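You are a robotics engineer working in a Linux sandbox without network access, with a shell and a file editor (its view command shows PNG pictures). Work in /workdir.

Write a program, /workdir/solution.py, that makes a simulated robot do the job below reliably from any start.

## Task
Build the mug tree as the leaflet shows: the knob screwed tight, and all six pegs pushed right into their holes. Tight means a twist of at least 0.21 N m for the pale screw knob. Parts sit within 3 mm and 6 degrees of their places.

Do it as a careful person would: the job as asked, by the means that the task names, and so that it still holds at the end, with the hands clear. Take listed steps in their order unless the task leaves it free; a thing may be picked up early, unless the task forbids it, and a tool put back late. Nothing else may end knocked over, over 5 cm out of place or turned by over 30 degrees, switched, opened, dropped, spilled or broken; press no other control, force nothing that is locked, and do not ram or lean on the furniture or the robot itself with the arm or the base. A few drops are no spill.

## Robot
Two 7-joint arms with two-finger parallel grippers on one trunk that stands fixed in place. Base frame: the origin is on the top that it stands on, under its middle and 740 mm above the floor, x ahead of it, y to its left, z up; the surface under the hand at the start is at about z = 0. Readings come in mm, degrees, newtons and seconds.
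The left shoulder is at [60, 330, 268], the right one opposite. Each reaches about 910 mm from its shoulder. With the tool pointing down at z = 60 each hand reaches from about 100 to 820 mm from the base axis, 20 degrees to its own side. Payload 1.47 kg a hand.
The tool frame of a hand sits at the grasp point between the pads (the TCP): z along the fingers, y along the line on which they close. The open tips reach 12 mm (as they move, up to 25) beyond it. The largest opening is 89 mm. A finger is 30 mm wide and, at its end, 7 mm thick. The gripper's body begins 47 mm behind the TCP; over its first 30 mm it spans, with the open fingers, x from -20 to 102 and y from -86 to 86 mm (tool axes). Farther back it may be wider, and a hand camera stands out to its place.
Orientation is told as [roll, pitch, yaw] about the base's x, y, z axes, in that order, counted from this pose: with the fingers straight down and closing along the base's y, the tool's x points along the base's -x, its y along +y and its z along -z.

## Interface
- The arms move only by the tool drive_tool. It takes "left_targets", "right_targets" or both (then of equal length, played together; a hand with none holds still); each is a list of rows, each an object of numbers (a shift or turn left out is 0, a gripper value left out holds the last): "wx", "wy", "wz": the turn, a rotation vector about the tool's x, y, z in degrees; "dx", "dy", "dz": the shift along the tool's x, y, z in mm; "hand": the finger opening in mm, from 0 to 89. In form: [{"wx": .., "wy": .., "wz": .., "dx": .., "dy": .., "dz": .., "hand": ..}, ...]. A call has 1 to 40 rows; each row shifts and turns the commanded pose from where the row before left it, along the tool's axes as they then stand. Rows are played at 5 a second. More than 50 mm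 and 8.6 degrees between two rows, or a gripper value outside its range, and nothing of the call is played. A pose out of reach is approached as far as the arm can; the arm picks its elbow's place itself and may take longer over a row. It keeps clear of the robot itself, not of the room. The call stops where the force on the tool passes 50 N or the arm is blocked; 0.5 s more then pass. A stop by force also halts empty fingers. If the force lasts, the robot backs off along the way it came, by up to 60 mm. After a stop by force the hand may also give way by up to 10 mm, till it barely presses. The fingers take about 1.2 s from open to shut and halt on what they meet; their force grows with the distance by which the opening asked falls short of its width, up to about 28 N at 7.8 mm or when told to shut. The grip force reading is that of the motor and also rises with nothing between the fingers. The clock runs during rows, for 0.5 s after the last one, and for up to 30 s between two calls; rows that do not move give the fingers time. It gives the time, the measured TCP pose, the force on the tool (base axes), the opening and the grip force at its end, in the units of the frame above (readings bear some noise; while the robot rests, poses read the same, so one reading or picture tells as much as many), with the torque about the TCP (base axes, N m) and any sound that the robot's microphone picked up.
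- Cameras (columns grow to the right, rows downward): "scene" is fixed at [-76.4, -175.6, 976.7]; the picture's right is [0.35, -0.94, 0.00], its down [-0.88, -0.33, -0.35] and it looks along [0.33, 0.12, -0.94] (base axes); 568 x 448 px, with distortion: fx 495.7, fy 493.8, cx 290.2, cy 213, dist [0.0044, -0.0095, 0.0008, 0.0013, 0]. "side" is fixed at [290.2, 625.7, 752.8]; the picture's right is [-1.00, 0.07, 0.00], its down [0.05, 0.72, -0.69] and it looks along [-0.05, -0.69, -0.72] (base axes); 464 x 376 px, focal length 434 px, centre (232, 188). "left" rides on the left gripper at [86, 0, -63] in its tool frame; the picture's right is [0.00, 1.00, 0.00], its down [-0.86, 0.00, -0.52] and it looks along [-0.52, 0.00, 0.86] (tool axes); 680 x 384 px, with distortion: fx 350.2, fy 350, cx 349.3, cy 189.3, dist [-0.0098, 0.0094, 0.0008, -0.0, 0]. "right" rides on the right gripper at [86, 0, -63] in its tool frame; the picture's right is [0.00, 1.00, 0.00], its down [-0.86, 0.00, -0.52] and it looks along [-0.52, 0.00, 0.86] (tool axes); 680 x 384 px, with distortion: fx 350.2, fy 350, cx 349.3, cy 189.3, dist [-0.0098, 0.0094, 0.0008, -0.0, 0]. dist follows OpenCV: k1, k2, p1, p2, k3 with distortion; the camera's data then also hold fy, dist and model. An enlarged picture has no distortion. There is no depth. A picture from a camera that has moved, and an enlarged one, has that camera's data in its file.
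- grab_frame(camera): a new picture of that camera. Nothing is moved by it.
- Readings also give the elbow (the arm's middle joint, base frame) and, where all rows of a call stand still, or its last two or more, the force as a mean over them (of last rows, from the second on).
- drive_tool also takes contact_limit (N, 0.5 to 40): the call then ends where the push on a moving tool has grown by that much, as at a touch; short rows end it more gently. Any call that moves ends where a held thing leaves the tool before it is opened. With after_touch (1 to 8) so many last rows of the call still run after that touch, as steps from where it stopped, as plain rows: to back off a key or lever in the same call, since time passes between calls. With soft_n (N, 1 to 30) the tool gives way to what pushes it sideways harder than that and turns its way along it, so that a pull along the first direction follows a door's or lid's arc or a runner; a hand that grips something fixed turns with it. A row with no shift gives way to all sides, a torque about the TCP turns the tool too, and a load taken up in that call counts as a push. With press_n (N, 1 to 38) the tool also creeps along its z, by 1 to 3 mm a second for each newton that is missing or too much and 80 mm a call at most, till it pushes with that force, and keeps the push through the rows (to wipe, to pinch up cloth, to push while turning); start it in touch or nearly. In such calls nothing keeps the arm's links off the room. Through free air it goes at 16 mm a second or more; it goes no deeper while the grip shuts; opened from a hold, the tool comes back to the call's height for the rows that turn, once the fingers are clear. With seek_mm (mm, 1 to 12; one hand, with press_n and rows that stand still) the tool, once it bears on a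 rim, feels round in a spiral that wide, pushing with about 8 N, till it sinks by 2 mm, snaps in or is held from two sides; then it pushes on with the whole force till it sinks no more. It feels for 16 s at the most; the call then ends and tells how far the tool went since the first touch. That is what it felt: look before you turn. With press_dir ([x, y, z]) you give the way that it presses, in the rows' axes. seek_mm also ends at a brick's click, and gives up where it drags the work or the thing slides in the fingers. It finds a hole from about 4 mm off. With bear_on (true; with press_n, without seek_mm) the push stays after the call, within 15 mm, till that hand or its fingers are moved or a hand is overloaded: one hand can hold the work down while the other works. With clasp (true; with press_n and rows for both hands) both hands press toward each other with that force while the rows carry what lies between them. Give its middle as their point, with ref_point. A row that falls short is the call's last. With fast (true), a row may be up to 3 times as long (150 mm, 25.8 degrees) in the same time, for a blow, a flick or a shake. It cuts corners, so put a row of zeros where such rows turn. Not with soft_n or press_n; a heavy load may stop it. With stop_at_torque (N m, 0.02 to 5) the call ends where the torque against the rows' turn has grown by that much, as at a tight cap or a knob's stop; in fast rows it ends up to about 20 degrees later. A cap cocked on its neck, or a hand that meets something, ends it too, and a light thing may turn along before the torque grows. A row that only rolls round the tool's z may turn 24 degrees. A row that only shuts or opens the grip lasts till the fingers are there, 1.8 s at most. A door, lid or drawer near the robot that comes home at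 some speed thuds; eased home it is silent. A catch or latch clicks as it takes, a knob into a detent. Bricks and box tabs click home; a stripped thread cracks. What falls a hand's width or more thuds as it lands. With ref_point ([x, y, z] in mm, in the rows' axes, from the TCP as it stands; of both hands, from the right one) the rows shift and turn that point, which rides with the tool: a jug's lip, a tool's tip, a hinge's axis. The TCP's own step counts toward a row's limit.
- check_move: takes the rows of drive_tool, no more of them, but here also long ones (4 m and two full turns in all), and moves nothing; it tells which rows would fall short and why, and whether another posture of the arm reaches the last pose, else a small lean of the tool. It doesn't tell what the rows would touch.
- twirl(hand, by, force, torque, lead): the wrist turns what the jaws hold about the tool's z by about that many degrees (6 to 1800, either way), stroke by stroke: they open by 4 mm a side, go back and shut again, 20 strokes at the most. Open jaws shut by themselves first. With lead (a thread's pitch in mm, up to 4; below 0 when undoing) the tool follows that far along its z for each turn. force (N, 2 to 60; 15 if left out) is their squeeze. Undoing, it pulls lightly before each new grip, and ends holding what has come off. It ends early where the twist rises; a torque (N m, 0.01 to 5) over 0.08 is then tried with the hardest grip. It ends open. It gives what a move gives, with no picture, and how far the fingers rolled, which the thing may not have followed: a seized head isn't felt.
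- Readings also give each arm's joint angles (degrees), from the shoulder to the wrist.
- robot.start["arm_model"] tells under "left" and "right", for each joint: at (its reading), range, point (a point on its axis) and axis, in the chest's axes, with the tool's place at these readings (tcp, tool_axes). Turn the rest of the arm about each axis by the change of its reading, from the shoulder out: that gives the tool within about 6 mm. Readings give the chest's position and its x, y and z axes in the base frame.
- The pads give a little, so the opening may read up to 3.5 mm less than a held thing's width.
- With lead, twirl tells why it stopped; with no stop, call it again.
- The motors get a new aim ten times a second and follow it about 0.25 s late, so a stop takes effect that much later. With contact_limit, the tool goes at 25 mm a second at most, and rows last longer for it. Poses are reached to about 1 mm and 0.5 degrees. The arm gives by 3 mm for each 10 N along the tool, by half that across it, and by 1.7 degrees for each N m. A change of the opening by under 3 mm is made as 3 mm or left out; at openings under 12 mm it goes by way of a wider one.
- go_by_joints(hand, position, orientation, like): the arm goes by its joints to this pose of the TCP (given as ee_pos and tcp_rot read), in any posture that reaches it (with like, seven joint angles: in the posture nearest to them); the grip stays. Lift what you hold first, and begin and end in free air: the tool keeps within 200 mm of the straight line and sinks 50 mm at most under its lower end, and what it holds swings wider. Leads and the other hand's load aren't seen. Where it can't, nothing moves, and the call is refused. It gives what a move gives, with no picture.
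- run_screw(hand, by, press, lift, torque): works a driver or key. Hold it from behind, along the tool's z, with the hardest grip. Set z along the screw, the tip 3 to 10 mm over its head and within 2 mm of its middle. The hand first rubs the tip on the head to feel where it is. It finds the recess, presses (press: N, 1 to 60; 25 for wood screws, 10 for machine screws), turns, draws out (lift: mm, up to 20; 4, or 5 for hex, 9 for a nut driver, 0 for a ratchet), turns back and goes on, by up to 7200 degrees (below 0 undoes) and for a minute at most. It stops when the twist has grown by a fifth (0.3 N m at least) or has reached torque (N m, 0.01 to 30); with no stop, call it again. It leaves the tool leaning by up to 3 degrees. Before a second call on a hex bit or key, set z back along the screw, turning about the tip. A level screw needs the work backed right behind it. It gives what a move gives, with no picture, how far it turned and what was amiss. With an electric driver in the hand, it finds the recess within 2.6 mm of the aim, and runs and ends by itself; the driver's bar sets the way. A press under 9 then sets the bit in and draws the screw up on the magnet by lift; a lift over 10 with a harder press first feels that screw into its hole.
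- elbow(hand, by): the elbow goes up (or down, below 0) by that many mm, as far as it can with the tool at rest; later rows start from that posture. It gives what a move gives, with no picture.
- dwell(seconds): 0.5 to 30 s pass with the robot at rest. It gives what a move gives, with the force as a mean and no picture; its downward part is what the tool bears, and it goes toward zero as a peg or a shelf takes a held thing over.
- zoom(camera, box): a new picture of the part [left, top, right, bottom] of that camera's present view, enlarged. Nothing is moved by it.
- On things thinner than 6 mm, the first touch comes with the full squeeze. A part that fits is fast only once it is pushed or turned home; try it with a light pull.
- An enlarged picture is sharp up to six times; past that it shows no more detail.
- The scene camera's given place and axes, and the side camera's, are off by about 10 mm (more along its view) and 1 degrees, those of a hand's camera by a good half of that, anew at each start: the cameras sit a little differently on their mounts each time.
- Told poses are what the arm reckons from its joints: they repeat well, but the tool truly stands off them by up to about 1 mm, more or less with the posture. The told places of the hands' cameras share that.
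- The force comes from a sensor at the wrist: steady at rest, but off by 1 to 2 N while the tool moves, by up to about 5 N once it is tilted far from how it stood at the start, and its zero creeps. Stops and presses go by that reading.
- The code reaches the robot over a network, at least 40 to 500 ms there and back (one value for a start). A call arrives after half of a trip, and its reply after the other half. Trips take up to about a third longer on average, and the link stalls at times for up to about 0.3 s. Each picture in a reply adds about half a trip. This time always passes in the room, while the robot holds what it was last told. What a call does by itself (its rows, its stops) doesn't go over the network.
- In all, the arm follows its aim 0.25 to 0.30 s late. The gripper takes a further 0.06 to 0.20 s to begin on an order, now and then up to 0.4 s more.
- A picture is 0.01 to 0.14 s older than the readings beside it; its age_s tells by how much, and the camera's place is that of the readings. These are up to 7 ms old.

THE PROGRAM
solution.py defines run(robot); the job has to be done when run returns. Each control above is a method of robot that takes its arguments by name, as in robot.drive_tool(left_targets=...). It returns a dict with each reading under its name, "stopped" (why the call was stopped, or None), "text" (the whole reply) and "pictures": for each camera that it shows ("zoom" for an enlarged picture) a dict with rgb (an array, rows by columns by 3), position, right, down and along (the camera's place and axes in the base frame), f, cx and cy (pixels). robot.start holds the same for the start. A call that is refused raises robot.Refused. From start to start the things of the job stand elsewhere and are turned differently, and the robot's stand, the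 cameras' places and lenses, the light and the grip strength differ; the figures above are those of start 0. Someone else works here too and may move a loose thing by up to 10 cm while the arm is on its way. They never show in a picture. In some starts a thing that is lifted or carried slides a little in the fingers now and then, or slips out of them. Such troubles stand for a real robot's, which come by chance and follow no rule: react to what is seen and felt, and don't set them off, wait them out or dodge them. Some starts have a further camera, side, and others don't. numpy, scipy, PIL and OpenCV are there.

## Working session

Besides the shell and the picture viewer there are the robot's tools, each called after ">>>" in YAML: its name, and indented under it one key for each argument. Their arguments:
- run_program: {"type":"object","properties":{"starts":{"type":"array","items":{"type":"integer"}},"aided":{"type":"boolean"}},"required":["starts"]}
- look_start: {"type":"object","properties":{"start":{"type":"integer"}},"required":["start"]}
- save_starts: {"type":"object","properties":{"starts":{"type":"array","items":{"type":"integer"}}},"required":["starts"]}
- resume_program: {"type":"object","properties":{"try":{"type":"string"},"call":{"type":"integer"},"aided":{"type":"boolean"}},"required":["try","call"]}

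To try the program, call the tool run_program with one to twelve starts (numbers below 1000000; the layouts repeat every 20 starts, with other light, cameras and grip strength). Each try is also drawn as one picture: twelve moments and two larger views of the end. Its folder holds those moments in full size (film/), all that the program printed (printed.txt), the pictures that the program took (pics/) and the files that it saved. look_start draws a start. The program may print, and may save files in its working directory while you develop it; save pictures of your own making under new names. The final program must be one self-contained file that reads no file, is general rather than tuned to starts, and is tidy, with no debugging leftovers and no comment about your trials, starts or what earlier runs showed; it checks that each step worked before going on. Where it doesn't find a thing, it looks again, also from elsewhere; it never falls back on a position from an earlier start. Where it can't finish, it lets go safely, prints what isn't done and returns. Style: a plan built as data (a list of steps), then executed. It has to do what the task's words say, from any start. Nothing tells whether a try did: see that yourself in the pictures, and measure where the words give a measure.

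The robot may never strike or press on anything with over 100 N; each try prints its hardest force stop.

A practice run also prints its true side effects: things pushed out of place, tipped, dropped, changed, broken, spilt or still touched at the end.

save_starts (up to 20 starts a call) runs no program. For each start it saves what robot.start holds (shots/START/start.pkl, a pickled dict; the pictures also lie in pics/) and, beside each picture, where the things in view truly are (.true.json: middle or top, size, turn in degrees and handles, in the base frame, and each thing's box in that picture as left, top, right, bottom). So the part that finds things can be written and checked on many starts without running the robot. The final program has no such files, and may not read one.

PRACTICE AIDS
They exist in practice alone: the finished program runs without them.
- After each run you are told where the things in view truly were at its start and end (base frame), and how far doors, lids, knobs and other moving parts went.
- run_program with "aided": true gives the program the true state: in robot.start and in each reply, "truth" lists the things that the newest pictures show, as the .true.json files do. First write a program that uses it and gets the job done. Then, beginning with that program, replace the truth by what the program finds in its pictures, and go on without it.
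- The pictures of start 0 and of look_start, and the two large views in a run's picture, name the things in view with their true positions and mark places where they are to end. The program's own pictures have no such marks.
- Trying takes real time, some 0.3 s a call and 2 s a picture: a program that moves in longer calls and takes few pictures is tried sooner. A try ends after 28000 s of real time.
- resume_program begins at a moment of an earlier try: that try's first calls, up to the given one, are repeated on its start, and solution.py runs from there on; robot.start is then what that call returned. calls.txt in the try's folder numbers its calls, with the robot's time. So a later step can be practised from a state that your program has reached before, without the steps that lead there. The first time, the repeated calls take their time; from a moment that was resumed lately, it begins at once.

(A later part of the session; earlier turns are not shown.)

```bash
cd /workdir; cat src/00_head.py src/10_arm.py
```

```text
"""Builds the mug tree: hub, spacer, hub, collar and knob on the rod, then six pegs.

Lengths are in mm, angles in degrees, poses are 4 x 4 matrices in the base frame.
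"""
import contextlib
import copy
import itertools
from dataclasses import dataclass, field
from functools import cached_property

import cv2
import numpy as np
from scipy.spatial.transform import Rotation


class Trouble(Exception):
    """A step did not go as planned."""


class Lost(Trouble):
    """Something is not where it was thought to be."""


class Misjudged(Trouble):
    """Seen from near, a thing is turned otherwise than was planned for."""


class Misheld(Trouble):
    """A part has shifted in the fingers past telling how."""


class NoWay(Trouble):
    """An arm cannot get to where it is needed."""


# ---------------------------------------------------------------- geometry

UP = np.array([0.0, 0.0, 1.0])
FINGERS_DOWN = np.diag([-1.0, 1.0, -1.0])


def norm(v):
    return np.linalg.norm(v, axis=-1)


def unit(v):
    v = np.asarray(v, float)
    return v / (norm(v)[..., None] + 1e-12)


def wrap(angle, period=360.0):
    return (angle + period / 2) % period - period / 2


def bearing(v):
    return np.degrees(np.arctan2(v[..., 1], v[..., 0]))


def heading(angle, rise=0.0):
    """The unit vector with this bearing and this rise over the horizontal."""
    a, r = np.radians(angle), np.radians(rise)
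    return np.stack([np.cos(a) * np.cos(r), np.sin(a) * np.cos(r), np.sin(r) + 0 * a], -1)


def angle_between(a, b):
    return np.degrees(np.arccos(np.clip(np.sum(unit(a) * unit(b), -1), -1, 1)))


def rotation(vector):
    """Matrices of rotation vectors."""
    vector = np.asarray(vector, float)
    matrices = Rotation.from_rotvec(vector.reshape(-1, 3), degrees=True).as_matrix()
    return matrices.reshape(vector.shape[:-1] + (3, 3))


def rotation_vector(R):
    return Rotation.from_matrix(R.reshape(-1, 3, 3)).as_rotvec(degrees=True).reshape(R.shape[:-2] + (3,))


def attitude(yaw, lean=0.0):
    """Fingers down, leaning with the camera's side low (lean > 0), then turned by yaw."""
    return rotation(UP * yaw) @ rotation([0.0, -lean, 0.0]) @ FINGERS_DOWN


def pose(position, R=np.eye(3)):
    T = np.eye(4)
    T[:3, :3], T[:3, 3] = R, position
    return T


def pose_with(point, at, R):
    """The pose of orientation R that has the tool's `point` at `at`."""
    return pose(np.asarray(at, float) - R @ np.asarray(point, float), R)


def apply(T, points):
    return np.asarray(points, float) @ T[:3, :3].T + T[:3, 3]


def shifted(T, shift):
    return pose(T[:3, 3] + shift, T[:3, :3])


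def backed(T, distance):
    return shifted(T, -distance * T[:3, 2])


def turned(R, centre):
    """The motion that rotates by R about a point."""
    return pose(centre - R @ centre, R)


def upright(position, yaw=0.0):
    return pose(position, rotation(UP * yaw))


def inverse(T):
    return np.linalg.inv(T)


# ---------------------------------------------------------------- arms

ROW_SHIFT, ROW_TURN, ROWS_A_CALL = 45.0, 8.0, 40
WIDE_OPEN, EMPTY = 89.0, 4.0
STRAIGHT_ELBOW = 24.0
CAMERA_PLACE = np.array([86.0, 0.0, -63.0])
CAMERA_AXES = rotation([0.0, -31.218, 0.0]) @ rotation(UP * 90)


def fingertip_reach(opening):
    """How far the fingertips stand beyond the TCP; they swing on links of 55 mm."""
    return np.sqrt(55.0 ** 2 - (opening / 2 - 8.93) ** 2) - 31.5


def hand_balls(opening):
    """Balls (x, y, z, radius in the tool frame) that cover a hand."""
    half, tip = opening / 2, fingertip_reach(opening)
    balls = [(86, 0, -63, 24), (52, 0, -78, 14), (0, 0, -68, 21), (0, 0, -140, 44), (0, 0, -185, 48), (0, 0, -245, 58)]
    for s in (-1, 1):
        balls += [(x, s * (half + 3.5), tip - 4, 4.5) for x in (-11, 0, 11)]
        balls += [(x, s * (half + 6), tip - 21, 8) for x in (-7, 7)]
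        balls += [(0, s * (half + 12), tip - 40, 15), (0, s * (half + 25), tip - 60, 17),
                  (0, s * 32, -68, 21), (0, s * 18, -103, 37)]
    return np.array(balls, float)


def line(start, goal, count):
    """Poses along the straight way from start to goal, without the start."""
    s = np.arange(1, count + 1)[:, None] / count
    path = np.tile(np.eye(4), (count, 1, 1))
    path[:, :3, 3] = start[:3, 3] + s * (goal[:3, 3] - start[:3, 3])
    path[:, :3, :3] = rotation(s * rotation_vector(goal[:3, :3] @ start[:3, :3].T)) @ start[:3, :3]
    return path


def lengths(start, path):
    """The shift and the turn of each step of a path."""
    before = np.concatenate([start[None], path[:-1]])
    turn = rotation_vector(path[:, :3, :3] @ before[:, :3, :3].transpose(0, 2, 1))
    return norm(path[:, :3, 3] - before[:, :3, 3]), norm(turn)


def resample(start, path, step=ROW_SHIFT, turn=ROW_TURN):
    """The same way in steps of at most this size, with a gentle start and end."""
    shifts, turns = lengths(start, path)
    run = np.r_[0, np.cumsum(np.maximum(shifts / step, turns / turn) + 1e-9)]
    ease = min(0.3, run[-1] / 2) if run[-1] * np.max(step) > 30 else 0.0
    marks = np.linspace(ease, run[-1] - ease, int(np.ceil(run[-1] - 2 * ease)) + 1)
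    marks = np.r_[marks, run[-1]] if ease else marks[1:]
    poses = np.concatenate([start[None], path])
    index = np.clip(np.searchsorted(run, marks) - 1, 0, len(path) - 1)
    s = ((marks - run[index]) / (run[index + 1] - run[index]))[:, None]
    a, b = poses[index], poses[index + 1]
    out = a.copy()
    out[:, :3, 3] += s * (b[:, :3, 3] - a[:, :3, 3])
    out[:, :3, :3] = rotation(s * rotation_vector(b[:, :3, :3] @ a[:, :3, :3].transpose(0, 2, 1))) @ a[:, :3, :3]
    return out


def rows_for(start, path, opening=None):
    """A path as rows of drive_tool."""
    rows = []
    for before, after in zip([start, *path], path):
        step = inverse(before) @ after
        values = np.r_[step[:3, 3], rotation_vector(step[:3, :3])]
        rows.append({key: round(float(v), 4) for key, v in zip(("dx", "dy", "dz", "wx", "wy", "wz"), values)})
        if opening is not None:
            rows[-1]["hand"] = float(opening)
    return rows


class Linkage:
    """The joints of one arm. Works on many postures at once."""

    def __init__(self, start, side):
        model = start["arm_model"][side]
        chest = pose(start["chest position"], np.array(start["chest axes"]).T)
        self.zero = np.array(model["at"])
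        self.low, self.high = np.array(model["range"], float).T
        self.points = apply(chest, model["point"])
        self.axes = unit(np.array(model["axis"]) @ chest[:3, :3].T)
        self.tool = chest @ pose(model["tcp"], np.array(model["tool_axes"]).T)
        self.shoulder = self.points[1]
        self.skew = np.cross(np.eye(3), self.axes[:, None])

    def forward(self, joints):
        """The tool's poses, and a point on each joint's axis and its direction."""
        angle = np.radians(joints - self.zero)[..., None, None]
        turns = np.eye(3) + np.sin(angle) * self.skew + (1 - np.cos(angle)) * (self.skew @ self.skew)
        R, t = np.tile(np.eye(3), (len(joints), 1, 1)), np.zeros((len(joints), 3))
        points, axes = np.empty((2, len(joints), 7, 3))
        for i in range(7):
            points[:, i], axes[:, i] = R @ self.points[i] + t, R @ self.axes[i]
            R = R @ turns[:, i]
            t = points[:, i] - R @ self.points[i]
        T = np.tile(np.eye(4), (len(joints), 1, 1))
        T[:, :3, :3], T[:, :3, 3] = R @ self.tool[:3, :3], R @ self.tool[:3, 3] + t
        return T, points, axes

    def follow(self, joints, paths):
        """The postures along paths, by least joint motion as the robot does it, and how far each falls short."""
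        joints = np.tile(np.asarray(joints, float), (len(paths), 1))
        joints[:, 3] = np.maximum(joints[:, 3], STRAIGHT_ELBOW + 4)
        postures, short = [], []
        for goal in paths.transpose(1, 0, 2, 3):
            for _ in range(3):
                T, points, axes = self.forward(joints)
                turn = np.radians(rotation_vector(goal[:, :3, :3] @ T[:, :3, :3].transpose(0, 2, 1)))
                error = np.c_[(goal[:, :3, 3] - T[:, :3, 3]) / 300, turn]
                J = np.concatenate([np.cross(axes, T[:, None, :3, 3] - points) / 300, axes], -1)
                step = J @ np.linalg.solve(J.transpose(0, 2, 1) @ J + 1e-4 * np.eye(6), error[..., None])
                step = np.degrees(step[..., 0])
                joints = np.clip(joints + step / np.maximum(norm(step)[:, None] / 30, 1), self.low, self.high)
            postures.append(joints)
            short.append(300 * norm(error))
        return np.stack(postures, 1), np.stack(short, 1)

    def slack(self, joints):
        """How far the joint that is nearest to an end of its range is from it."""
        return np.minimum(np.minimum(joints - self.low, self.high - joints).min(-1), joints[..., 3] - STRAIGHT_ELBOW)

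    def balls(self, joints):
        """Balls that cover the wrist, the forearm and (the last four) the upper arm."""
        _, points, axes = self.forward(joints)
        wrist, elbow = points[:, 5], points[:, 3]
        back = axes[:, 4] * np.sign(np.sum(axes[:, 4] * (elbow - wrist), -1))[:, None]
        centres = [wrist + back * d for d in (0, 70, 140, 210, 280)]
        centres += [self.shoulder + (elbow - self.shoulder) * s for s in (1.0, 0.66, 0.33, 0.0)]
        radii = np.broadcast_to([64, 60, 56, 54, 58, 72, 62, 66, 72], (len(joints), 9))
        return np.concatenate([np.stack(centres, 1), radii[..., None]], -1)


class Arm:
    """One arm: its readings, the pose it was last told to take, and its moves.

    `load` is the thing in its fingers, in the tool frame. `duty` tells what keeps it where it is, if anything.
    """

    def __init__(self, rig, side):
        self.rig, self.side = rig, side
        self.linkage = Linkage(rig.robot.start, side)
        self.aim = self.pose
        self.load = self.duty = None

    def reading(self, name):
        return np.array(self.rig.readings[f"{self.side}_{name}"], float)

    @property
    def pose(self):
        R = Rotation.from_euler("xyz", self.reading("tcp_rot"), degrees=True).as_matrix()
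        return pose(self.reading("ee_pos"), R @ FINGERS_DOWN)

    @property
    def joints(self):
        return self.reading("joint angles")

    @property
    def opening(self):
        return float(self.reading("opening"))

    @property
    def force(self):
        return self.reading("contact_force")

    @property
    def twist(self):
        return -float(self.reading("ft_torque") @ self.pose[:3, 2])

    @property
    def carried(self):
        """The load in the base frame."""
        return self.load.moved(self.pose)

    def balls(self):
        """Balls that cover the arm, the hand and its load as they stand."""
        hand = np.concatenate([hand_balls(self.opening)] + ([self.load.balls()] if self.load else []))
        return np.r_[np.c_[apply(self.pose, hand[:, :3]), hand[:, 3]], self.linkage.balls(self.joints[None])[0]]

    def drive(self, rows, **options):
        """Plays rows, and makes sure that the load is still there. Returns the robot's reply."""
        opening = self.opening
        reply = self.rig.call("drive_tool", **{f"{self.side}_targets": rows}, **options)
        if self.load and self.opening < max(opening - 3, EMPTY):
            self.rig.call("dwell", seconds=1.0)
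            if self.opening < EMPTY:
                name, self.load, self.aim = self.load.shape.name, None, self.pose
                raise Lost(f"the {name} slipped out of the fingers")
        return reply

    def follow(self, path, opening=None, pushing=False, **options):
        """Drives along poses. Returns why the robot stopped short, or None.

        A tool that is `pushing` is meant to stand off its aim.
        """
        for first in range(0, len(path), ROWS_A_CALL):
            part = path[first:first + ROWS_A_CALL]
            reply = self.drive(rows_for(self.aim, part, opening), **options)
            on_course = pushing or self.is_at(part[-1])
            self.aim = part[-1] if on_course and not reply["stopped"] else self.pose
            if reply["stopped"]:
                return reply["stopped"]
        return None

    def is_at(self, T, shift=4.0, turn=2.0):
        return bool((np.ravel(lengths(self.pose, T[None])) < (shift, turn)).all())

    def move(self, goal, step=ROW_SHIFT, **options):
        return self.follow(resample(self.aim, goal[None], step), **options)

    def steer(self, goal, step=ROW_SHIFT, **options):
        """Moves by as much as the measured pose is off the goal, which makes up for friction in the joints."""
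        return self.move(goal @ inverse(self.pose) @ self.aim, step, **options)

    def roll(self, angle, opening, step=23.5, lead=0.0, **options):
        """Sets the fingers, then turns about the tool's z, going along it by `lead` for each full turn."""
        parts = np.linspace(0, angle, int(np.ceil(abs(angle) / step)) + 1)
        return self.follow(np.array([self.aim @ upright(UP * lead * a / 360, a) for a in parts]), opening, **options)

    def roll_room(self, way):
        """How far the tool can still roll that way (+1 or -1) before the wrist nears its end."""
        path = np.array([self.aim @ upright(0, way * angle) for angle in range(0, 361, 10)])
        wrist = np.abs(self.linkage.follow(self.joints, path[None])[0][0, :, 6])
        beyond = (wrist[1:] > self.linkage.high[6] - 12) & (np.diff(wrist) >= 0)
        return 10.0 * np.argmax(np.r_[beyond, True])

    def rest(self, rows=3):
        """Stands still, which gives the force as a mean."""
        self.follow(np.array([self.aim] * rows), pushing=True)
        return self.force

    def set_fingers(self, opening):
        self.follow(self.aim[None], opening, pushing=True)
        return self.opening

    def release(self, opening):
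        self.load = self.duty = None
        self.set_fingers(opening)

    def bear_down(self, force):
        """Presses straight down, and goes on doing so while the other hand works."""
        self.drive([{"dz": 0.0}] * 2, press_n=force, press_dir=(-self.pose[2, :3]).tolist(), bear_on=True)
        self.aim = self.pose

    @property
    def crooked(self):
        """Whether the elbow has wandered far to one side, as it does over many moves."""
        return abs(self.joints[2]) > 25

    def straighten(self):
        """Brings a crooked arm back to a plain posture at the same pose. Needs free air round it."""
        if self.crooked and not self.load:
            plain = np.array([0, -35, 0, 120, 0, 90, self.joints[6]])
            start = self.linkage.forward(plain[None])[0][0]
            like = self.linkage.follow(plain, line(start, self.aim, 12)[None])[0][0, -1]
            with contextlib.suppress(Trouble):
                self.rig.call("go_by_joints", hand=self.side, position=self.reading("ee_pos").tolist(),
                              orientation=self.reading("tcp_rot").tolist(), like=like.tolist())
            self.aim = self.pose

    def can_follow(self, path):
        """Asks the robot itself, which knows its own body best."""
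        rows = rows_for(self.aim, resample(self.aim, path, 100, 20)[:ROWS_A_CALL])
        try:
            return "would fall short" not in self.rig.robot.check_move(**{f"{self.side}_targets": rows})["text"]
        except self.rig.robot.Refused:
            return True


class Rig:
    """The robot with its newest readings."""

    def __init__(self, robot):
        self.robot = robot
        self.readings = dict(robot.start)
        self.arms = [Arm(self, side) for side in ("left", "right")]

    def call(self, control, **arguments):
        try:
            reply = getattr(self.robot, control)(**arguments)
        except self.robot.Refused as refusal:
            raise Trouble(f"{control} was refused: {refusal}") from refusal
        self.readings.update(reply)
        return reply

    def other(self, arm):
        return self.arms[arm is self.arms[0]]
```

```bash
cd /workdir; cat src/20_vision.py
```

```text
# ---------------------------------------------------------------- shapes

def perpendicular(points, tangents, outward, eye):
    """Normals of the planes through the eye and these pieces of edge, pointing outward."""
    normals = unit(np.cross(tangents, points - eye))
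    return normals * np.where(np.sum(normals * outward, -1) < 0, -1, 1)[:, None]


@dataclass
class Edges:
    """Points on edges, with the normals of the planes in which the eye sees them."""
    points: np.ndarray
    normals: np.ndarray

    def __add__(self, other):
        return Edges(np.r_[self.points, other.points], np.r_[self.normals, other.normals])

    def __getitem__(self, which):
        return Edges(self.points[which], self.normals[which])

    def moved(self, T):
        return Edges(apply(T, self.points), self.normals @ T[:3, :3].T)


class Turned:
    """A part turned on a lathe. Its frame is at the middle of its underside, z along its axis."""

    def __init__(self, name, colour, profile, bore=0.0, holes=False):
        self.name, self.colour, self.bore, self.holes = name, colour, bore, holes
        self.profile = np.array(profile, float)
        self.radius, self.height = self.profile.max(0)
        self.middle = UP * self.height / 2

    def rings(self, count=24):
        around = heading(np.linspace(0, 360, count, endpoint=False))
        return self.profile[:, None, :1] * around + self.profile[:, None, 1:] * UP

    def outline(self, eye):
        """Where the line of sight grazes the part, seen from a point in its frame."""
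        closed = np.r_[[[0, self.profile[0, 1]]], self.profile, [[0, self.profile[-1, 1]]]]
        steps = np.diff(closed, axis=0)
        faces = unit(steps[:, ::-1] * [1, -1])
        distance, towards = max(norm(eye[:2]), 1e-6), bearing(eye)
        level = np.sum(faces * (closed[:-1] - [0, eye[2]]), 1)
        spacing = max(1.5, self.radius / 14)
        points, tangents, outward = [], [], []
        for start, step, (out, up), offset in zip(closed, steps, faces, level):
            if abs(offset) < abs(out) * distance:
                count = int(norm(step) / spacing + 0.7)
                r, z = (start + (np.arange(count)[:, None] + 0.5) / max(count, 1) * step).T
                for side in (-1, 1):
                    way = heading(towards + side * np.degrees(np.arccos(offset / (out * distance))))
                    points.append(r[:, None] * way + z[:, None] * UP)
                    tangents.append(np.tile(step[0] * way + step[1] * UP, (count, 1)))
                    outward.append(np.tile(out * way + up * UP, (count, 1)))
        for k, (r, z) in enumerate(self.profile):
            if steps[k, 0] * steps[k + 1, 1] > steps[k, 1] * steps[k + 1, 0]:
                angles = np.linspace(0, 360, int(2 * np.pi * r / spacing) + 1, endpoint=False)
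                facing = faces[k:k + 2, :1] * distance * np.cos(np.radians(angles - towards)) - level[k:k + 2, None]
                ways = heading(angles[facing[0] * facing[1] < 0])
                out, up = faces[k] + faces[k + 1]
                points.append(r * ways + z * UP)
                tangents.append(np.cross(UP, ways))
                outward.append(out * ways + up * UP)
        points, tangents, outward = map(np.concatenate, (points, tangents, outward))
        return Edges(points, perpendicular(points, tangents, outward, eye))

    def marks(self, eye, bore=True, holes=True):
        """The rims of the bore and of the peg holes that face the eye."""
        around = heading(np.arange(0, 360, 15.0))
        rims = []
        if bore and self.bore and abs(unit(eye - self.middle)[2]) > 0.5:
            rims.append(self.bore * around + UP * self.height * (eye[2] > 0))
        for angle in HOLE_BEARINGS if holes and self.holes else ():
            mouth, axis = hole(angle)
            if unit(eye - mouth) @ heading(angle) > 0.25:
                rims.append(hole_rim(angle, around))
        edges = Edges(np.empty((0, 3)), np.empty((0, 3)))
        for rim in rims:
            edges += Edges(rim, perpendicular(rim, np.roll(rim, 1, 0) - np.roll(rim, -1, 0), rim - rim.mean(0), eye))
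        return edges

    def balls(self):
        """Balls that cover the part."""
        radius = min(self.radius, self.height / 2)
        heights = np.linspace(0.8 * radius, self.height - 0.8 * radius, int(self.height / radius / 1.5) + 1)
        return np.array([(0, 0, z, self.radius + 1) for z in heights])

    def tiers(self):
        """Cylinders (radius, bottom, top) that cover the part: one for its wide end, one for what is slender."""
        r, z = self.profile.T
        last = min(np.flatnonzero(r > self.radius / 2)[-1] + 1, len(r) - 1)
        return [(self.radius, z[0], z[last])] + [(r[last:].max(), z[last], self.height)] * int(z[last] < self.height - 5)


def hole(angle):
    """The mouth of a hub's peg hole and its axis, pointing out."""
    return heading(angle) * HUB.radius + UP * HOLE_HEIGHT, heading(angle, HOLE_RISE)


def hole_rim(angle, around):
    """Points where the hole meets the hub's wall, or nearer to or farther from its axis as `around` is scaled."""
    side, up = around[:, :1] * HOLE_RADIUS, around[:, 1:2] * HOLE_RADIUS
    out = np.sqrt(HUB.radius ** 2 - side ** 2)
    rise = np.radians(HOLE_RISE)
    z = HOLE_HEIGHT + up / np.cos(rise) + (out - HUB.radius) * np.tan(rise)
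    return out * heading(angle) + side * heading(angle + 90) + z * UP


HOLE_BEARINGS, HOLE_HEIGHT, HOLE_RISE, HOLE_RADIUS = (0.0, 120.0, 240.0), 30.5, 40.0, 5.1
HUB = Turned("hub", "pale", [(21.7, 0), (28.2, 2.8), (28.9, 4.9), (29, 40.7), (27.8, 44.4), (24.3, 49), (20.9, 50)],
             4.6, True)
SPACER = Turned("spacer", "red", [(17, 0), (18, 2), (18, 5), (14, 9), (17.5, 20), (17.5, 32), (14, 43), (18, 47),
                                  (18, 50), (17, 52)], 4.6)
COLLAR = Turned("collar", "red", [(13.5, 0), (18.3, 7), (18.3, 13), (13.5, 20)], 4.6)
KNOB = Turned("knob", "pale", [(11.7, 0), (13.1, 1.5), (13, 4.8), (8.5, 11), (12.1, 15), (15.7, 21), (15.7, 30),
                               (14.8, 33), (7.4, 42.4), (2.5, 47.2), (0.5, 48)])
PEG = Turned("peg", "dark", [(5, 0), (5, 27.7), (7.3, 29.7), (7.4, 32.7), (6, 35.6), (7.1, 49), (6.4, 63), (5.4, 79.5),
                             (8.6, 85), (8.5, 90.5), (0.4, 95)])
DISC = Turned("foot", "red", [(80, 0), (80, 11), (72, 18)])
FOOT = Turned("foot", "red", [(80, 0), (80, 11), (72, 18), (58, 21), (32, 24), (22, 30), (14.5, 40), (23.5, 58),
                              (21.5, 73), (14, 85), (20.5, 94), (20, 98)])
ROD = Turned("rod", "steel", [(4, 98), (4, 279.8), (2.8, 281)])
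MALLET_HEAD = Turned("mallet", "brown", [(33, 0), (37, 12), (35, 70), (28, 88)])
MALLET = Turned("mallet", "brown", [(45, 0), (45, 100), (22, 110), (22, 245)])


# ---------------------------------------------------------------- pictures

TONES = np.float32([[1, -1, 0], [0, 1, -1], [1 / 3, 1 / 3, 1 / 3]]).T
TONE_WEIGHTS = np.float32([3.0, 3.0, 1.0])


def soft_step(value, width):
    return 0.5 + 0.5 * np.tanh(value / width / 2)


def finger_blocks(opening):
    """The corners of boxes that cover the fingers and their links, in the tool frame."""
    half, tip = opening / 2, fingertip_reach(opening)
    boxes = [((-15, 15), (half, half + 7.3), (tip - 46, tip)), ((-8, 8), (half, half + 14.5), (tip - 60, tip - 17)),
             ((-20, 20), (half + 4, half + 40), (tip - 62, tip - 38))]
    return [np.array(list(itertools.product(*box))) * [1, side, 1] for box in boxes for side in (-1, 1)]


def told_frame(picture):
    u, _, v = np.linalg.svd(np.c_[picture["right"], picture["down"], picture["along"]])
    return pose(picture["position"], u @ v)


class View:
    """A picture without its distortion, as tones: log red/green, log green/blue and log brightness."""

    def __init__(self, picture, frame, table=0.0, tool=None, opening=None, in_way=np.empty((0, 4))):
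        self.frame, self.table, self.tool, self.opening, self.in_way = frame, table, tool, opening, in_way
        self.focal = np.array([picture["f"], picture.get("fy", picture["f"])])
        self.centre = np.array([picture["cx"], picture["cy"]])
        rgb = np.ascontiguousarray(picture["rgb"])
        if "dist" in picture:
            lens = np.r_[np.c_[np.diag(self.focal), self.centre], [[0, 0, 1]]]
            rgb = cv2.undistort(rgb, lens, np.array(picture["dist"]))
        self.light = cv2.GaussianBlur(rgb.astype(np.float32), (0, 0), 0.7) + 6
        self.tones = np.log(self.light) @ TONES
        self.size = np.array(rgb.shape[1::-1])

    @property
    def eye(self):
        return self.frame[:3, 3]

    def in_tool_frame(self):
        view = copy.copy(self)
        view.frame, view.tool = inverse(self.tool) @ self.frame, np.eye(4)
        view.in_way = np.c_[apply(inverse(self.tool), self.in_way[:, :3]), self.in_way[:, 3]]
        return view

    def depth(self, points):
        return (points - self.eye) @ self.frame[:3, 2]

    def project(self, points):
        local = (np.asarray(points) - self.eye) @ self.frame[:3, :3]
        return local[..., :2] / np.maximum(local[..., 2:], 1.0) * self.focal + self.centre

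    def on_plane(self, pixels, z=0.0):
        rays = np.concatenate([(pixels - self.centre) / self.focal, np.ones(pixels.shape[:-1] + (1,))], -1)
        rays = rays @ self.frame[:3, :3].T
        return self.eye + rays * (z - self.eye[2]) / np.minimum(rays[..., 2:], -1e-6)

    def sample(self, image, pixels):
        """An image's values at any array of pixels; zero outside it."""
        flat = np.clip(pixels.reshape(-1, 2), -9, 9000).astype(np.float32)
        grid = np.resize(flat, (len(flat) // 256 + 1, 256, 2))
        values = cv2.remap(image, grid, None, cv2.INTER_LINEAR)
        return values.reshape((-1,) + image.shape[2:])[:len(flat)].reshape(pixels.shape[:-1] + image.shape[2:])

    def shows(self, points):
        return (self.sample(self.clear, self.project(points)) > 0.9) & (self.depth(points) > 20)

    def paint(self, mask, points, value=1.0):
        """Marks what the convex hull of these points covers."""
        if (self.depth(points) > 3).all():
            corners = cv2.convexHull(np.clip(self.project(points), -9000, 9000).astype(np.float32))
            cv2.fillConvexPoly(mask, np.round(corners * 8).astype(np.int32), value, shift=3)

    def silhouette(self, shape, frame):
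        mask = np.zeros(self.size[::-1], np.float32)
        rings = apply(frame, shape.rings())
        for lower, upper in zip(rings, rings[1:]):
            self.paint(mask, np.r_[lower, upper])
        return mask

    @cached_property
    def clear(self):
        """Where the picture shows the room and not the hand's own fingers or the balls that are in its way."""
        hidden = np.ones(self.size[::-1], np.float32)
        hidden[3:-3, 3:-3] = 0
        for block in finger_blocks(self.opening) if self.tool is not None else ():
            self.paint(hidden, apply(self.tool, block))
        for ball in self.in_way[self.depth(self.in_way[:, :3]) > self.in_way[:, 3]]:
            centre, size = self.project(ball[:3]), 1.1 * ball[3] * self.focal[0] / self.depth(ball[:3])
            cv2.circle(hidden, np.clip(centre, -9000, 9000).astype(int).tolist(), int(size), 1.0, -1)
        return 1 - cv2.dilate(hidden, np.ones((int(self.focal[0] / 120) * 2 + 1,) * 2))

    @cached_property
    def colours(self):
        """How much each pixel looks like each material."""
        red, yellow, bright = np.moveaxis(self.tones - np.float32(self.table), -1, 0)
        small = cv2.resize(np.clip(bright * 60 + 128, 0, 255).astype(np.uint8), None, fx=0.25, fy=0.25)
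        around = (cv2.resize(cv2.medianBlur(small, 31), self.size).astype(np.float32) - 128) / 60
        reddish = soft_step(red - 0.07 - 0.35 * np.maximum(yellow, 0.1), 0.02)
        return {"red": reddish,
                "pale": soft_step(yellow + 0.05 * np.clip(bright, -1, 1) - 0.115, 0.02) * (1 - reddish),
                "dark": soft_step(np.maximum(around, -0.4) - bright - 0.27, 0.05) * soft_step(red + 0.06, 0.02),
                "brown": soft_step(yellow - 0.11, 0.02) * soft_step(0.25 - red, 0.03) * soft_step(-bright, 0.08),
                "paper": soft_step(-red - yellow - 0.12, 0.025) * soft_step(bright, 0.08)}

    def normals(self, edges):
        return unit((edges.normals @ self.frame[:3, :3])[:, :2] / self.focal)

    def contrast(self, edges, offsets):
        """How sharply the tones change at these distances (mm) outward of each edge point."""
        scale = self.focal[0] / self.depth(edges.points)[:, None, None]
        normals = self.normals(edges)[:, None]
        pixels = self.project(edges.points)[:, None] + normals * offsets[:, None] * scale
        step = np.maximum(1.0, 0.6 * (offsets[1] - offsets[0]) * scale) * normals
        along = np.clip(0.5 * scale, 0.7, 3.0) * normals[..., ::-1] * [1, -1]
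        outer, inner = (sum(self.sample(self.light, pixels + k * along + side) for k in (-1, 0, 1)) for side in (step, -step))
        level = cv2.blur(outer + inner, (15, 1)) / 2 + 1e-3
        inside = ((pixels > 3) & (pixels < self.size - 4)).all(-1)
        return norm((outer - inner) / level @ TONES * TONE_WEIGHTS) * inside

    def find_edges(self, edges, reach):
        """The pixel of the sharpest edge within reach (mm) of each point, and how clear it is (0 to 1)."""
        scale = self.focal[0] / self.depth(edges.points)
        reach = max(reach, 2.0 / np.median(scale))
        offsets = np.linspace(-reach, reach, 25)
        contrast = self.contrast(edges, offsets)
        peaks = (contrast[:, 1:-1] >= contrast[:, :-2]) & (contrast[:, 1:-1] >= contrast[:, 2:])
        best = 1 + np.argmax(contrast[:, 1:-1] * peaks * (1 - 0.6 * (offsets[1:-1] / reach) ** 2), 1)
        rows = np.arange(len(best))
        before, peak, after = (contrast[rows, best + k] for k in (-1, 0, 1))
        fraction = np.clip((after - before) / (2 * (2 * peak - before - after) + 1e-6), -0.5, 0.5)
        distance = (offsets[best] + fraction * (offsets[1] - offsets[0])) * scale
        pixels = self.project(edges.points) + self.normals(edges) * distance[:, None]
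        return pixels, np.clip((peak - 0.04) / 0.14, 0, 1) * peaks[rows, best - 1]


# ---------------------------------------------------------------- measuring things

@dataclass(eq=False)
class Thing:
    """A part and its frame."""
    shape: Turned
    frame: np.ndarray

    @property
    def place(self):
        return self.frame[:3, 3]

    @property
    def axis(self):
        return self.frame[:3, 2]

    @property
    def upright(self):
        return abs(self.axis[2]) > 0.9

    @property
    def upside_down(self):
        return self.axis[2] < -0.9

    @property
    def middle(self):
        return apply(self.frame, self.shape.middle)

    @property
    def yaw(self):
        return bearing(self.frame[:3, 0])

    def moved(self, T):
        return Thing(self.shape, T @ self.frame)

    def facing_camera(self):
        """The same load in a frame that has its x on the camera's side."""
        return Thing(self.shape, self.frame @ upright(0, bearing(CAMERA_PLACE @ self.frame[:3, :3])))

    def balls(self):
        balls = self.shape.balls()
        return np.c_[apply(self.frame, balls[:, :3]), balls[:, 3]]

    def cylinders(self):
        return [(*self.place[:2], radius, *sorted(self.place[2] + self.axis[2] * np.array(ends)))
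                for radius, *ends in self.shape.tiers()]


def visible_edges(view, things, hiding=(), bore=True, holes=True):
    """The edges of these things that no finger and no other thing hides."""
    everything = [*things, *hiding]
    masks = [view.silhouette(thing.shape, thing.frame) for thing in everything]
    found = Edges(np.empty((0, 3)), np.empty((0, 3)))
    for thing, own in zip(things, masks):
        eye = apply(inverse(thing.frame), view.eye)
        outline = thing.shape.outline(eye).moved(thing.frame)
        margin = np.maximum(1.5, 0.4 * view.focal[0] / np.maximum(view.depth(outline.points), 10))[:, None]
        edges = outline[view.sample(own, view.project(outline.points) + margin * view.normals(outline)) < 0.5]
        edges += thing.shape.marks(eye, bore, holes).moved(thing.frame)
        pixels = view.project(edges.points)
        shown = (view.sample(view.clear, pixels) > 0.9) & (view.depth(edges.points) > 20)
        for other, mask in zip(everything, masks):
            if other is not thing:
                covered = view.sample(cv2.dilate(mask, np.ones((5, 5))), pixels) > 0.1
                shown &= ~(covered & in_front(other, edges.points, view.eye))
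        found += edges[shown]
    return found


def in_front(thing, points, eye):
    """Whether the thing, where it covers these points in a picture, is the nearer."""
    start, ends = apply(inverse(thing.frame), eye), apply(inverse(thing.frame), points)
    samples = ends[:, None] + unit(start - ends)[:, None] * np.arange(0.0, 320.0, 3.0)[:, None]
    r, z = thing.shape.profile.T
    inside = norm(samples[..., :2]) < np.interp(samples[..., 2], z, r, left=-9, right=-9) + 1.5
    return inside.any(1)


@dataclass
class Fit:
    """A motion that brings things to where pictures show them, and the share of their edges that then agree."""
    motion: np.ndarray
    agreement: float
    count: int


def fit(views, things, spread, about=None, hiding=(), reach=4.0, **marks):
    """Moves things as one body till their edges meet those in the pictures.

    `spread` tells how far they may be off: shifts along and turns round the axes of the frame `about`.
    """
    def edges_after(motion):
        moved = [thing.moved(motion) for thing in things]
        pairs = [(view, visible_edges(view, moved, hiding, **marks)) for view in views]
        return [(view, edges) for view, edges in pairs if len(edges.points)]

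    about = pose(things[0].middle) if about is None else about
    shift = best_shift(edges_after(np.eye(4)), about[:3, :3], np.array(spread[:3], float), reach)
    return align(edges_after, about, np.array(spread, float), shift, (min(reach, 3.0), 2.0, 1.2, 0.8))


def align(edges_after, about, spread, shift, windows):
    """Seeks each edge within a narrowing window, and each time solves for the motion that meets them best."""
    state, free = np.r_[shift, 0, 0, 0], np.flatnonzero(spread)

    def motion(values):
        return about @ pose(values[:3], rotation(values[3:])) @ inverse(about)

    agreement, count = 0.0, 0
    for window in windows:
        seen = [(view, apply(inverse(motion(state)), edges.points), view.normals(edges), *view.find_edges(edges, window))
                for view, edges in edges_after(motion(state))]
        if not seen:
            break
        clearness = np.concatenate([item[4] for item in seen])
        pixel = np.concatenate([view.depth(apply(motion(state), points)) / view.focal[0] for view, points, *_ in seen])

        def misses(values):
            return pixel * np.concatenate([np.sum((view.project(apply(motion(values), points)) - pixels) * normals, 1)
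                                           for view, points, normals, pixels, _ in seen])

        noise = 0.08 + 0.35 * pixel
        J = np.array([misses(state + 0.01 * np.eye(6)[k]) - misses(state) for k in free]).T / 0.01
        for _ in range(6):
            miss = misses(state)
            weight = 0.25 * clearness / (1 + (miss / (noise + window / 8)) ** 2) ** 2 / noise ** 2
            state[free] -= np.linalg.solve(J.T @ (weight[:, None] * J) + np.diag(spread[free] ** -2.0),
                                           J.T @ (weight * miss) + state[free] / spread[free] ** 2)
        agreement = float(np.mean((np.abs(misses(state)) < 0.3 + pixel) * np.minimum(2 * clearness, 1)))
        count = len(pixel)
    return Fit(motion(state), agreement, count)


def best_shift(seen, axes, spread, reach):
    """The shift, up to reach, that lays the most edge points on edges."""
    steps = np.linspace(-reach, reach, 2 * int(min(reach / 0.7, 12)) + 1)
    grid = np.array(list(itertools.product(*[steps[np.abs(steps) <= 3 * s + 1e-6] for s in spread])))
    votes = -0.5 * np.sum((grid / np.maximum(spread, 1e-6)) ** 2, 1)
    offsets = np.linspace(-1.8 * reach, 1.8 * reach, 2 * len(steps) + 9)
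    for view, edges in seen:
        edges = edges[::len(edges.points) // 120 + 1]
        strength = np.minimum(view.contrast(edges, offsets) / 0.3, 1)
        index = np.round((grid @ axes.T @ edges.normals.T - offsets[0]) / (offsets[1] - offsets[0])).astype(int)
        votes += strength[np.arange(len(strength)), np.clip(index, 0, len(offsets) - 1)].sum(1)
    return grid[np.argmax(votes)]


def measure_held(view, load):
    """A part in the fingers, all in the tool frame, and how well the view agrees. It may have slid far, or swivelled."""
    def attempt(trial, shift, swivel, reach, doubt):
        found = fit([view], [trial], (shift, 0.3, shift, 0.2, swivel, 0.2), reach=reach, holes=False)
        return trial.moved(found.motion), found.agreement * min(found.count / 30, 1) - doubt

    outward = load.axis * np.sign(load.axis[2])
    rated = [attempt(load, 1.5, 0.2, 3, 0)]
    rated += [attempt(load.moved(pose(slide * outward)), 4, 0.2, 9, 0.04) for slide in (0, 10, 20, 30, 40)]
    slid = max(rated, key=lambda pair: pair[1])[0]
    if load.shape is PEG:
        rated = swivelled_pegs(view, load) + swivelled_pegs(view, slid)
    else:
        rated.append(attempt(slid, 4, 6, 6, 0.14))
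    return max(rated, key=lambda pair: pair[1])


def swivelled_pegs(view, peg):
    """Rated guesses at a peg that may have swivelled between the fingertips as its end was pushed aside."""
    pivot = peg.place + peg.axis * ((UP * (fingertip_reach(view.opening) - 2) - peg.place) @ peg.axis)
    starts = [(swivel, 1.0) for swivel in (0, -4, 4, -8, 8, -13, 13, -19, 19)] + [(0, 3.5), (-7, 3.5), (7, 3.5)]
    rated = []
    for swivel, slide in starts:
        trial = peg.moved(turned(rotation([0, swivel, 0]), pivot))
        spread = (0.8 * slide, 0.3, 1.5 * slide, 0.2, 2, 0.2)
        found = fit([view], [trial], spread, pose(pivot), reach=4 * slide, holes=False)
        doubt = 0.003 * abs(swivel) + 0.02 * slide
        rated.append((trial.moved(found.motion), found.agreement * min(found.count / 30, 1) - doubt))
    return rated


def finger_edges(opening, eye):
    """The outline of the fingers in the tool frame."""
    pieces = [((15.3, 6.9, -4), (15.3, 6.9, -14), (0, 1, 0), 8), ((15.3, 3.3, -0.8), (15.3, 5.5, -0.8), (0, 0, 1), 4),
              ((7.4, 13.8, -23), (7.4, 13.8, -33), (0, 1, 0), 8)]
    if opening > 45:
        pieces += [((9, 0, 0.2), (-9, 0, 0.2), (0, -1, 1), 10), ((-14.8, 0, -7), (-14.8, 0, -34), (-1, -1, 0), 16)]
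    corner = np.array([0, opening / 2, fingertip_reach(opening)])
    rows = np.array([(point + corner, np.subtract(end, start), outward) for start, end, outward, count in pieces
                     for point in np.linspace(start, end, count)])
    points, tangents, outward = np.concatenate([rows, rows * [1, -1, 1]]).transpose(1, 0, 2)
    return Edges(points, perpendicular(points, tangents, outward, eye))


def camera_mount(views):
    """A hand camera's true frame in the tool frame, from where it sees the fingers at several openings."""
    views = [view.in_tool_frame() for view in views]
    told = views[0].frame
    sideways = np.arange(-21, 21.1, 1.2)
    shifts = np.array(list(itertools.product(sideways, sideways, np.arange(-35, 35.1, 2.5))))
    votes = 0
    for view in views:
        edges = finger_edges(view.opening, view.eye)[::2]
        pixels, step = view.project(edges.points + (shifts @ CAMERA_AXES.T)[:, None]), 3 * view.normals(edges)
        bright = np.ascontiguousarray(view.tones[..., 2])
        votes += np.clip(view.sample(bright, pixels + step) - view.sample(bright, pixels - step), -0.5, 0.5).sum(1)

    def edges_after(motion):
        return [(view, finger_edges(view.opening, apply(inverse(motion), view.eye)).moved(motion)) for view in views]

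    found = align(edges_after, told, np.array([6, 6, 12, 0.5, 0.5, 0.5]), shifts[np.argmax(votes)], (2, 1.2, 0.8, 0.6))
    return inverse(found.motion) @ told, found.agreement
```

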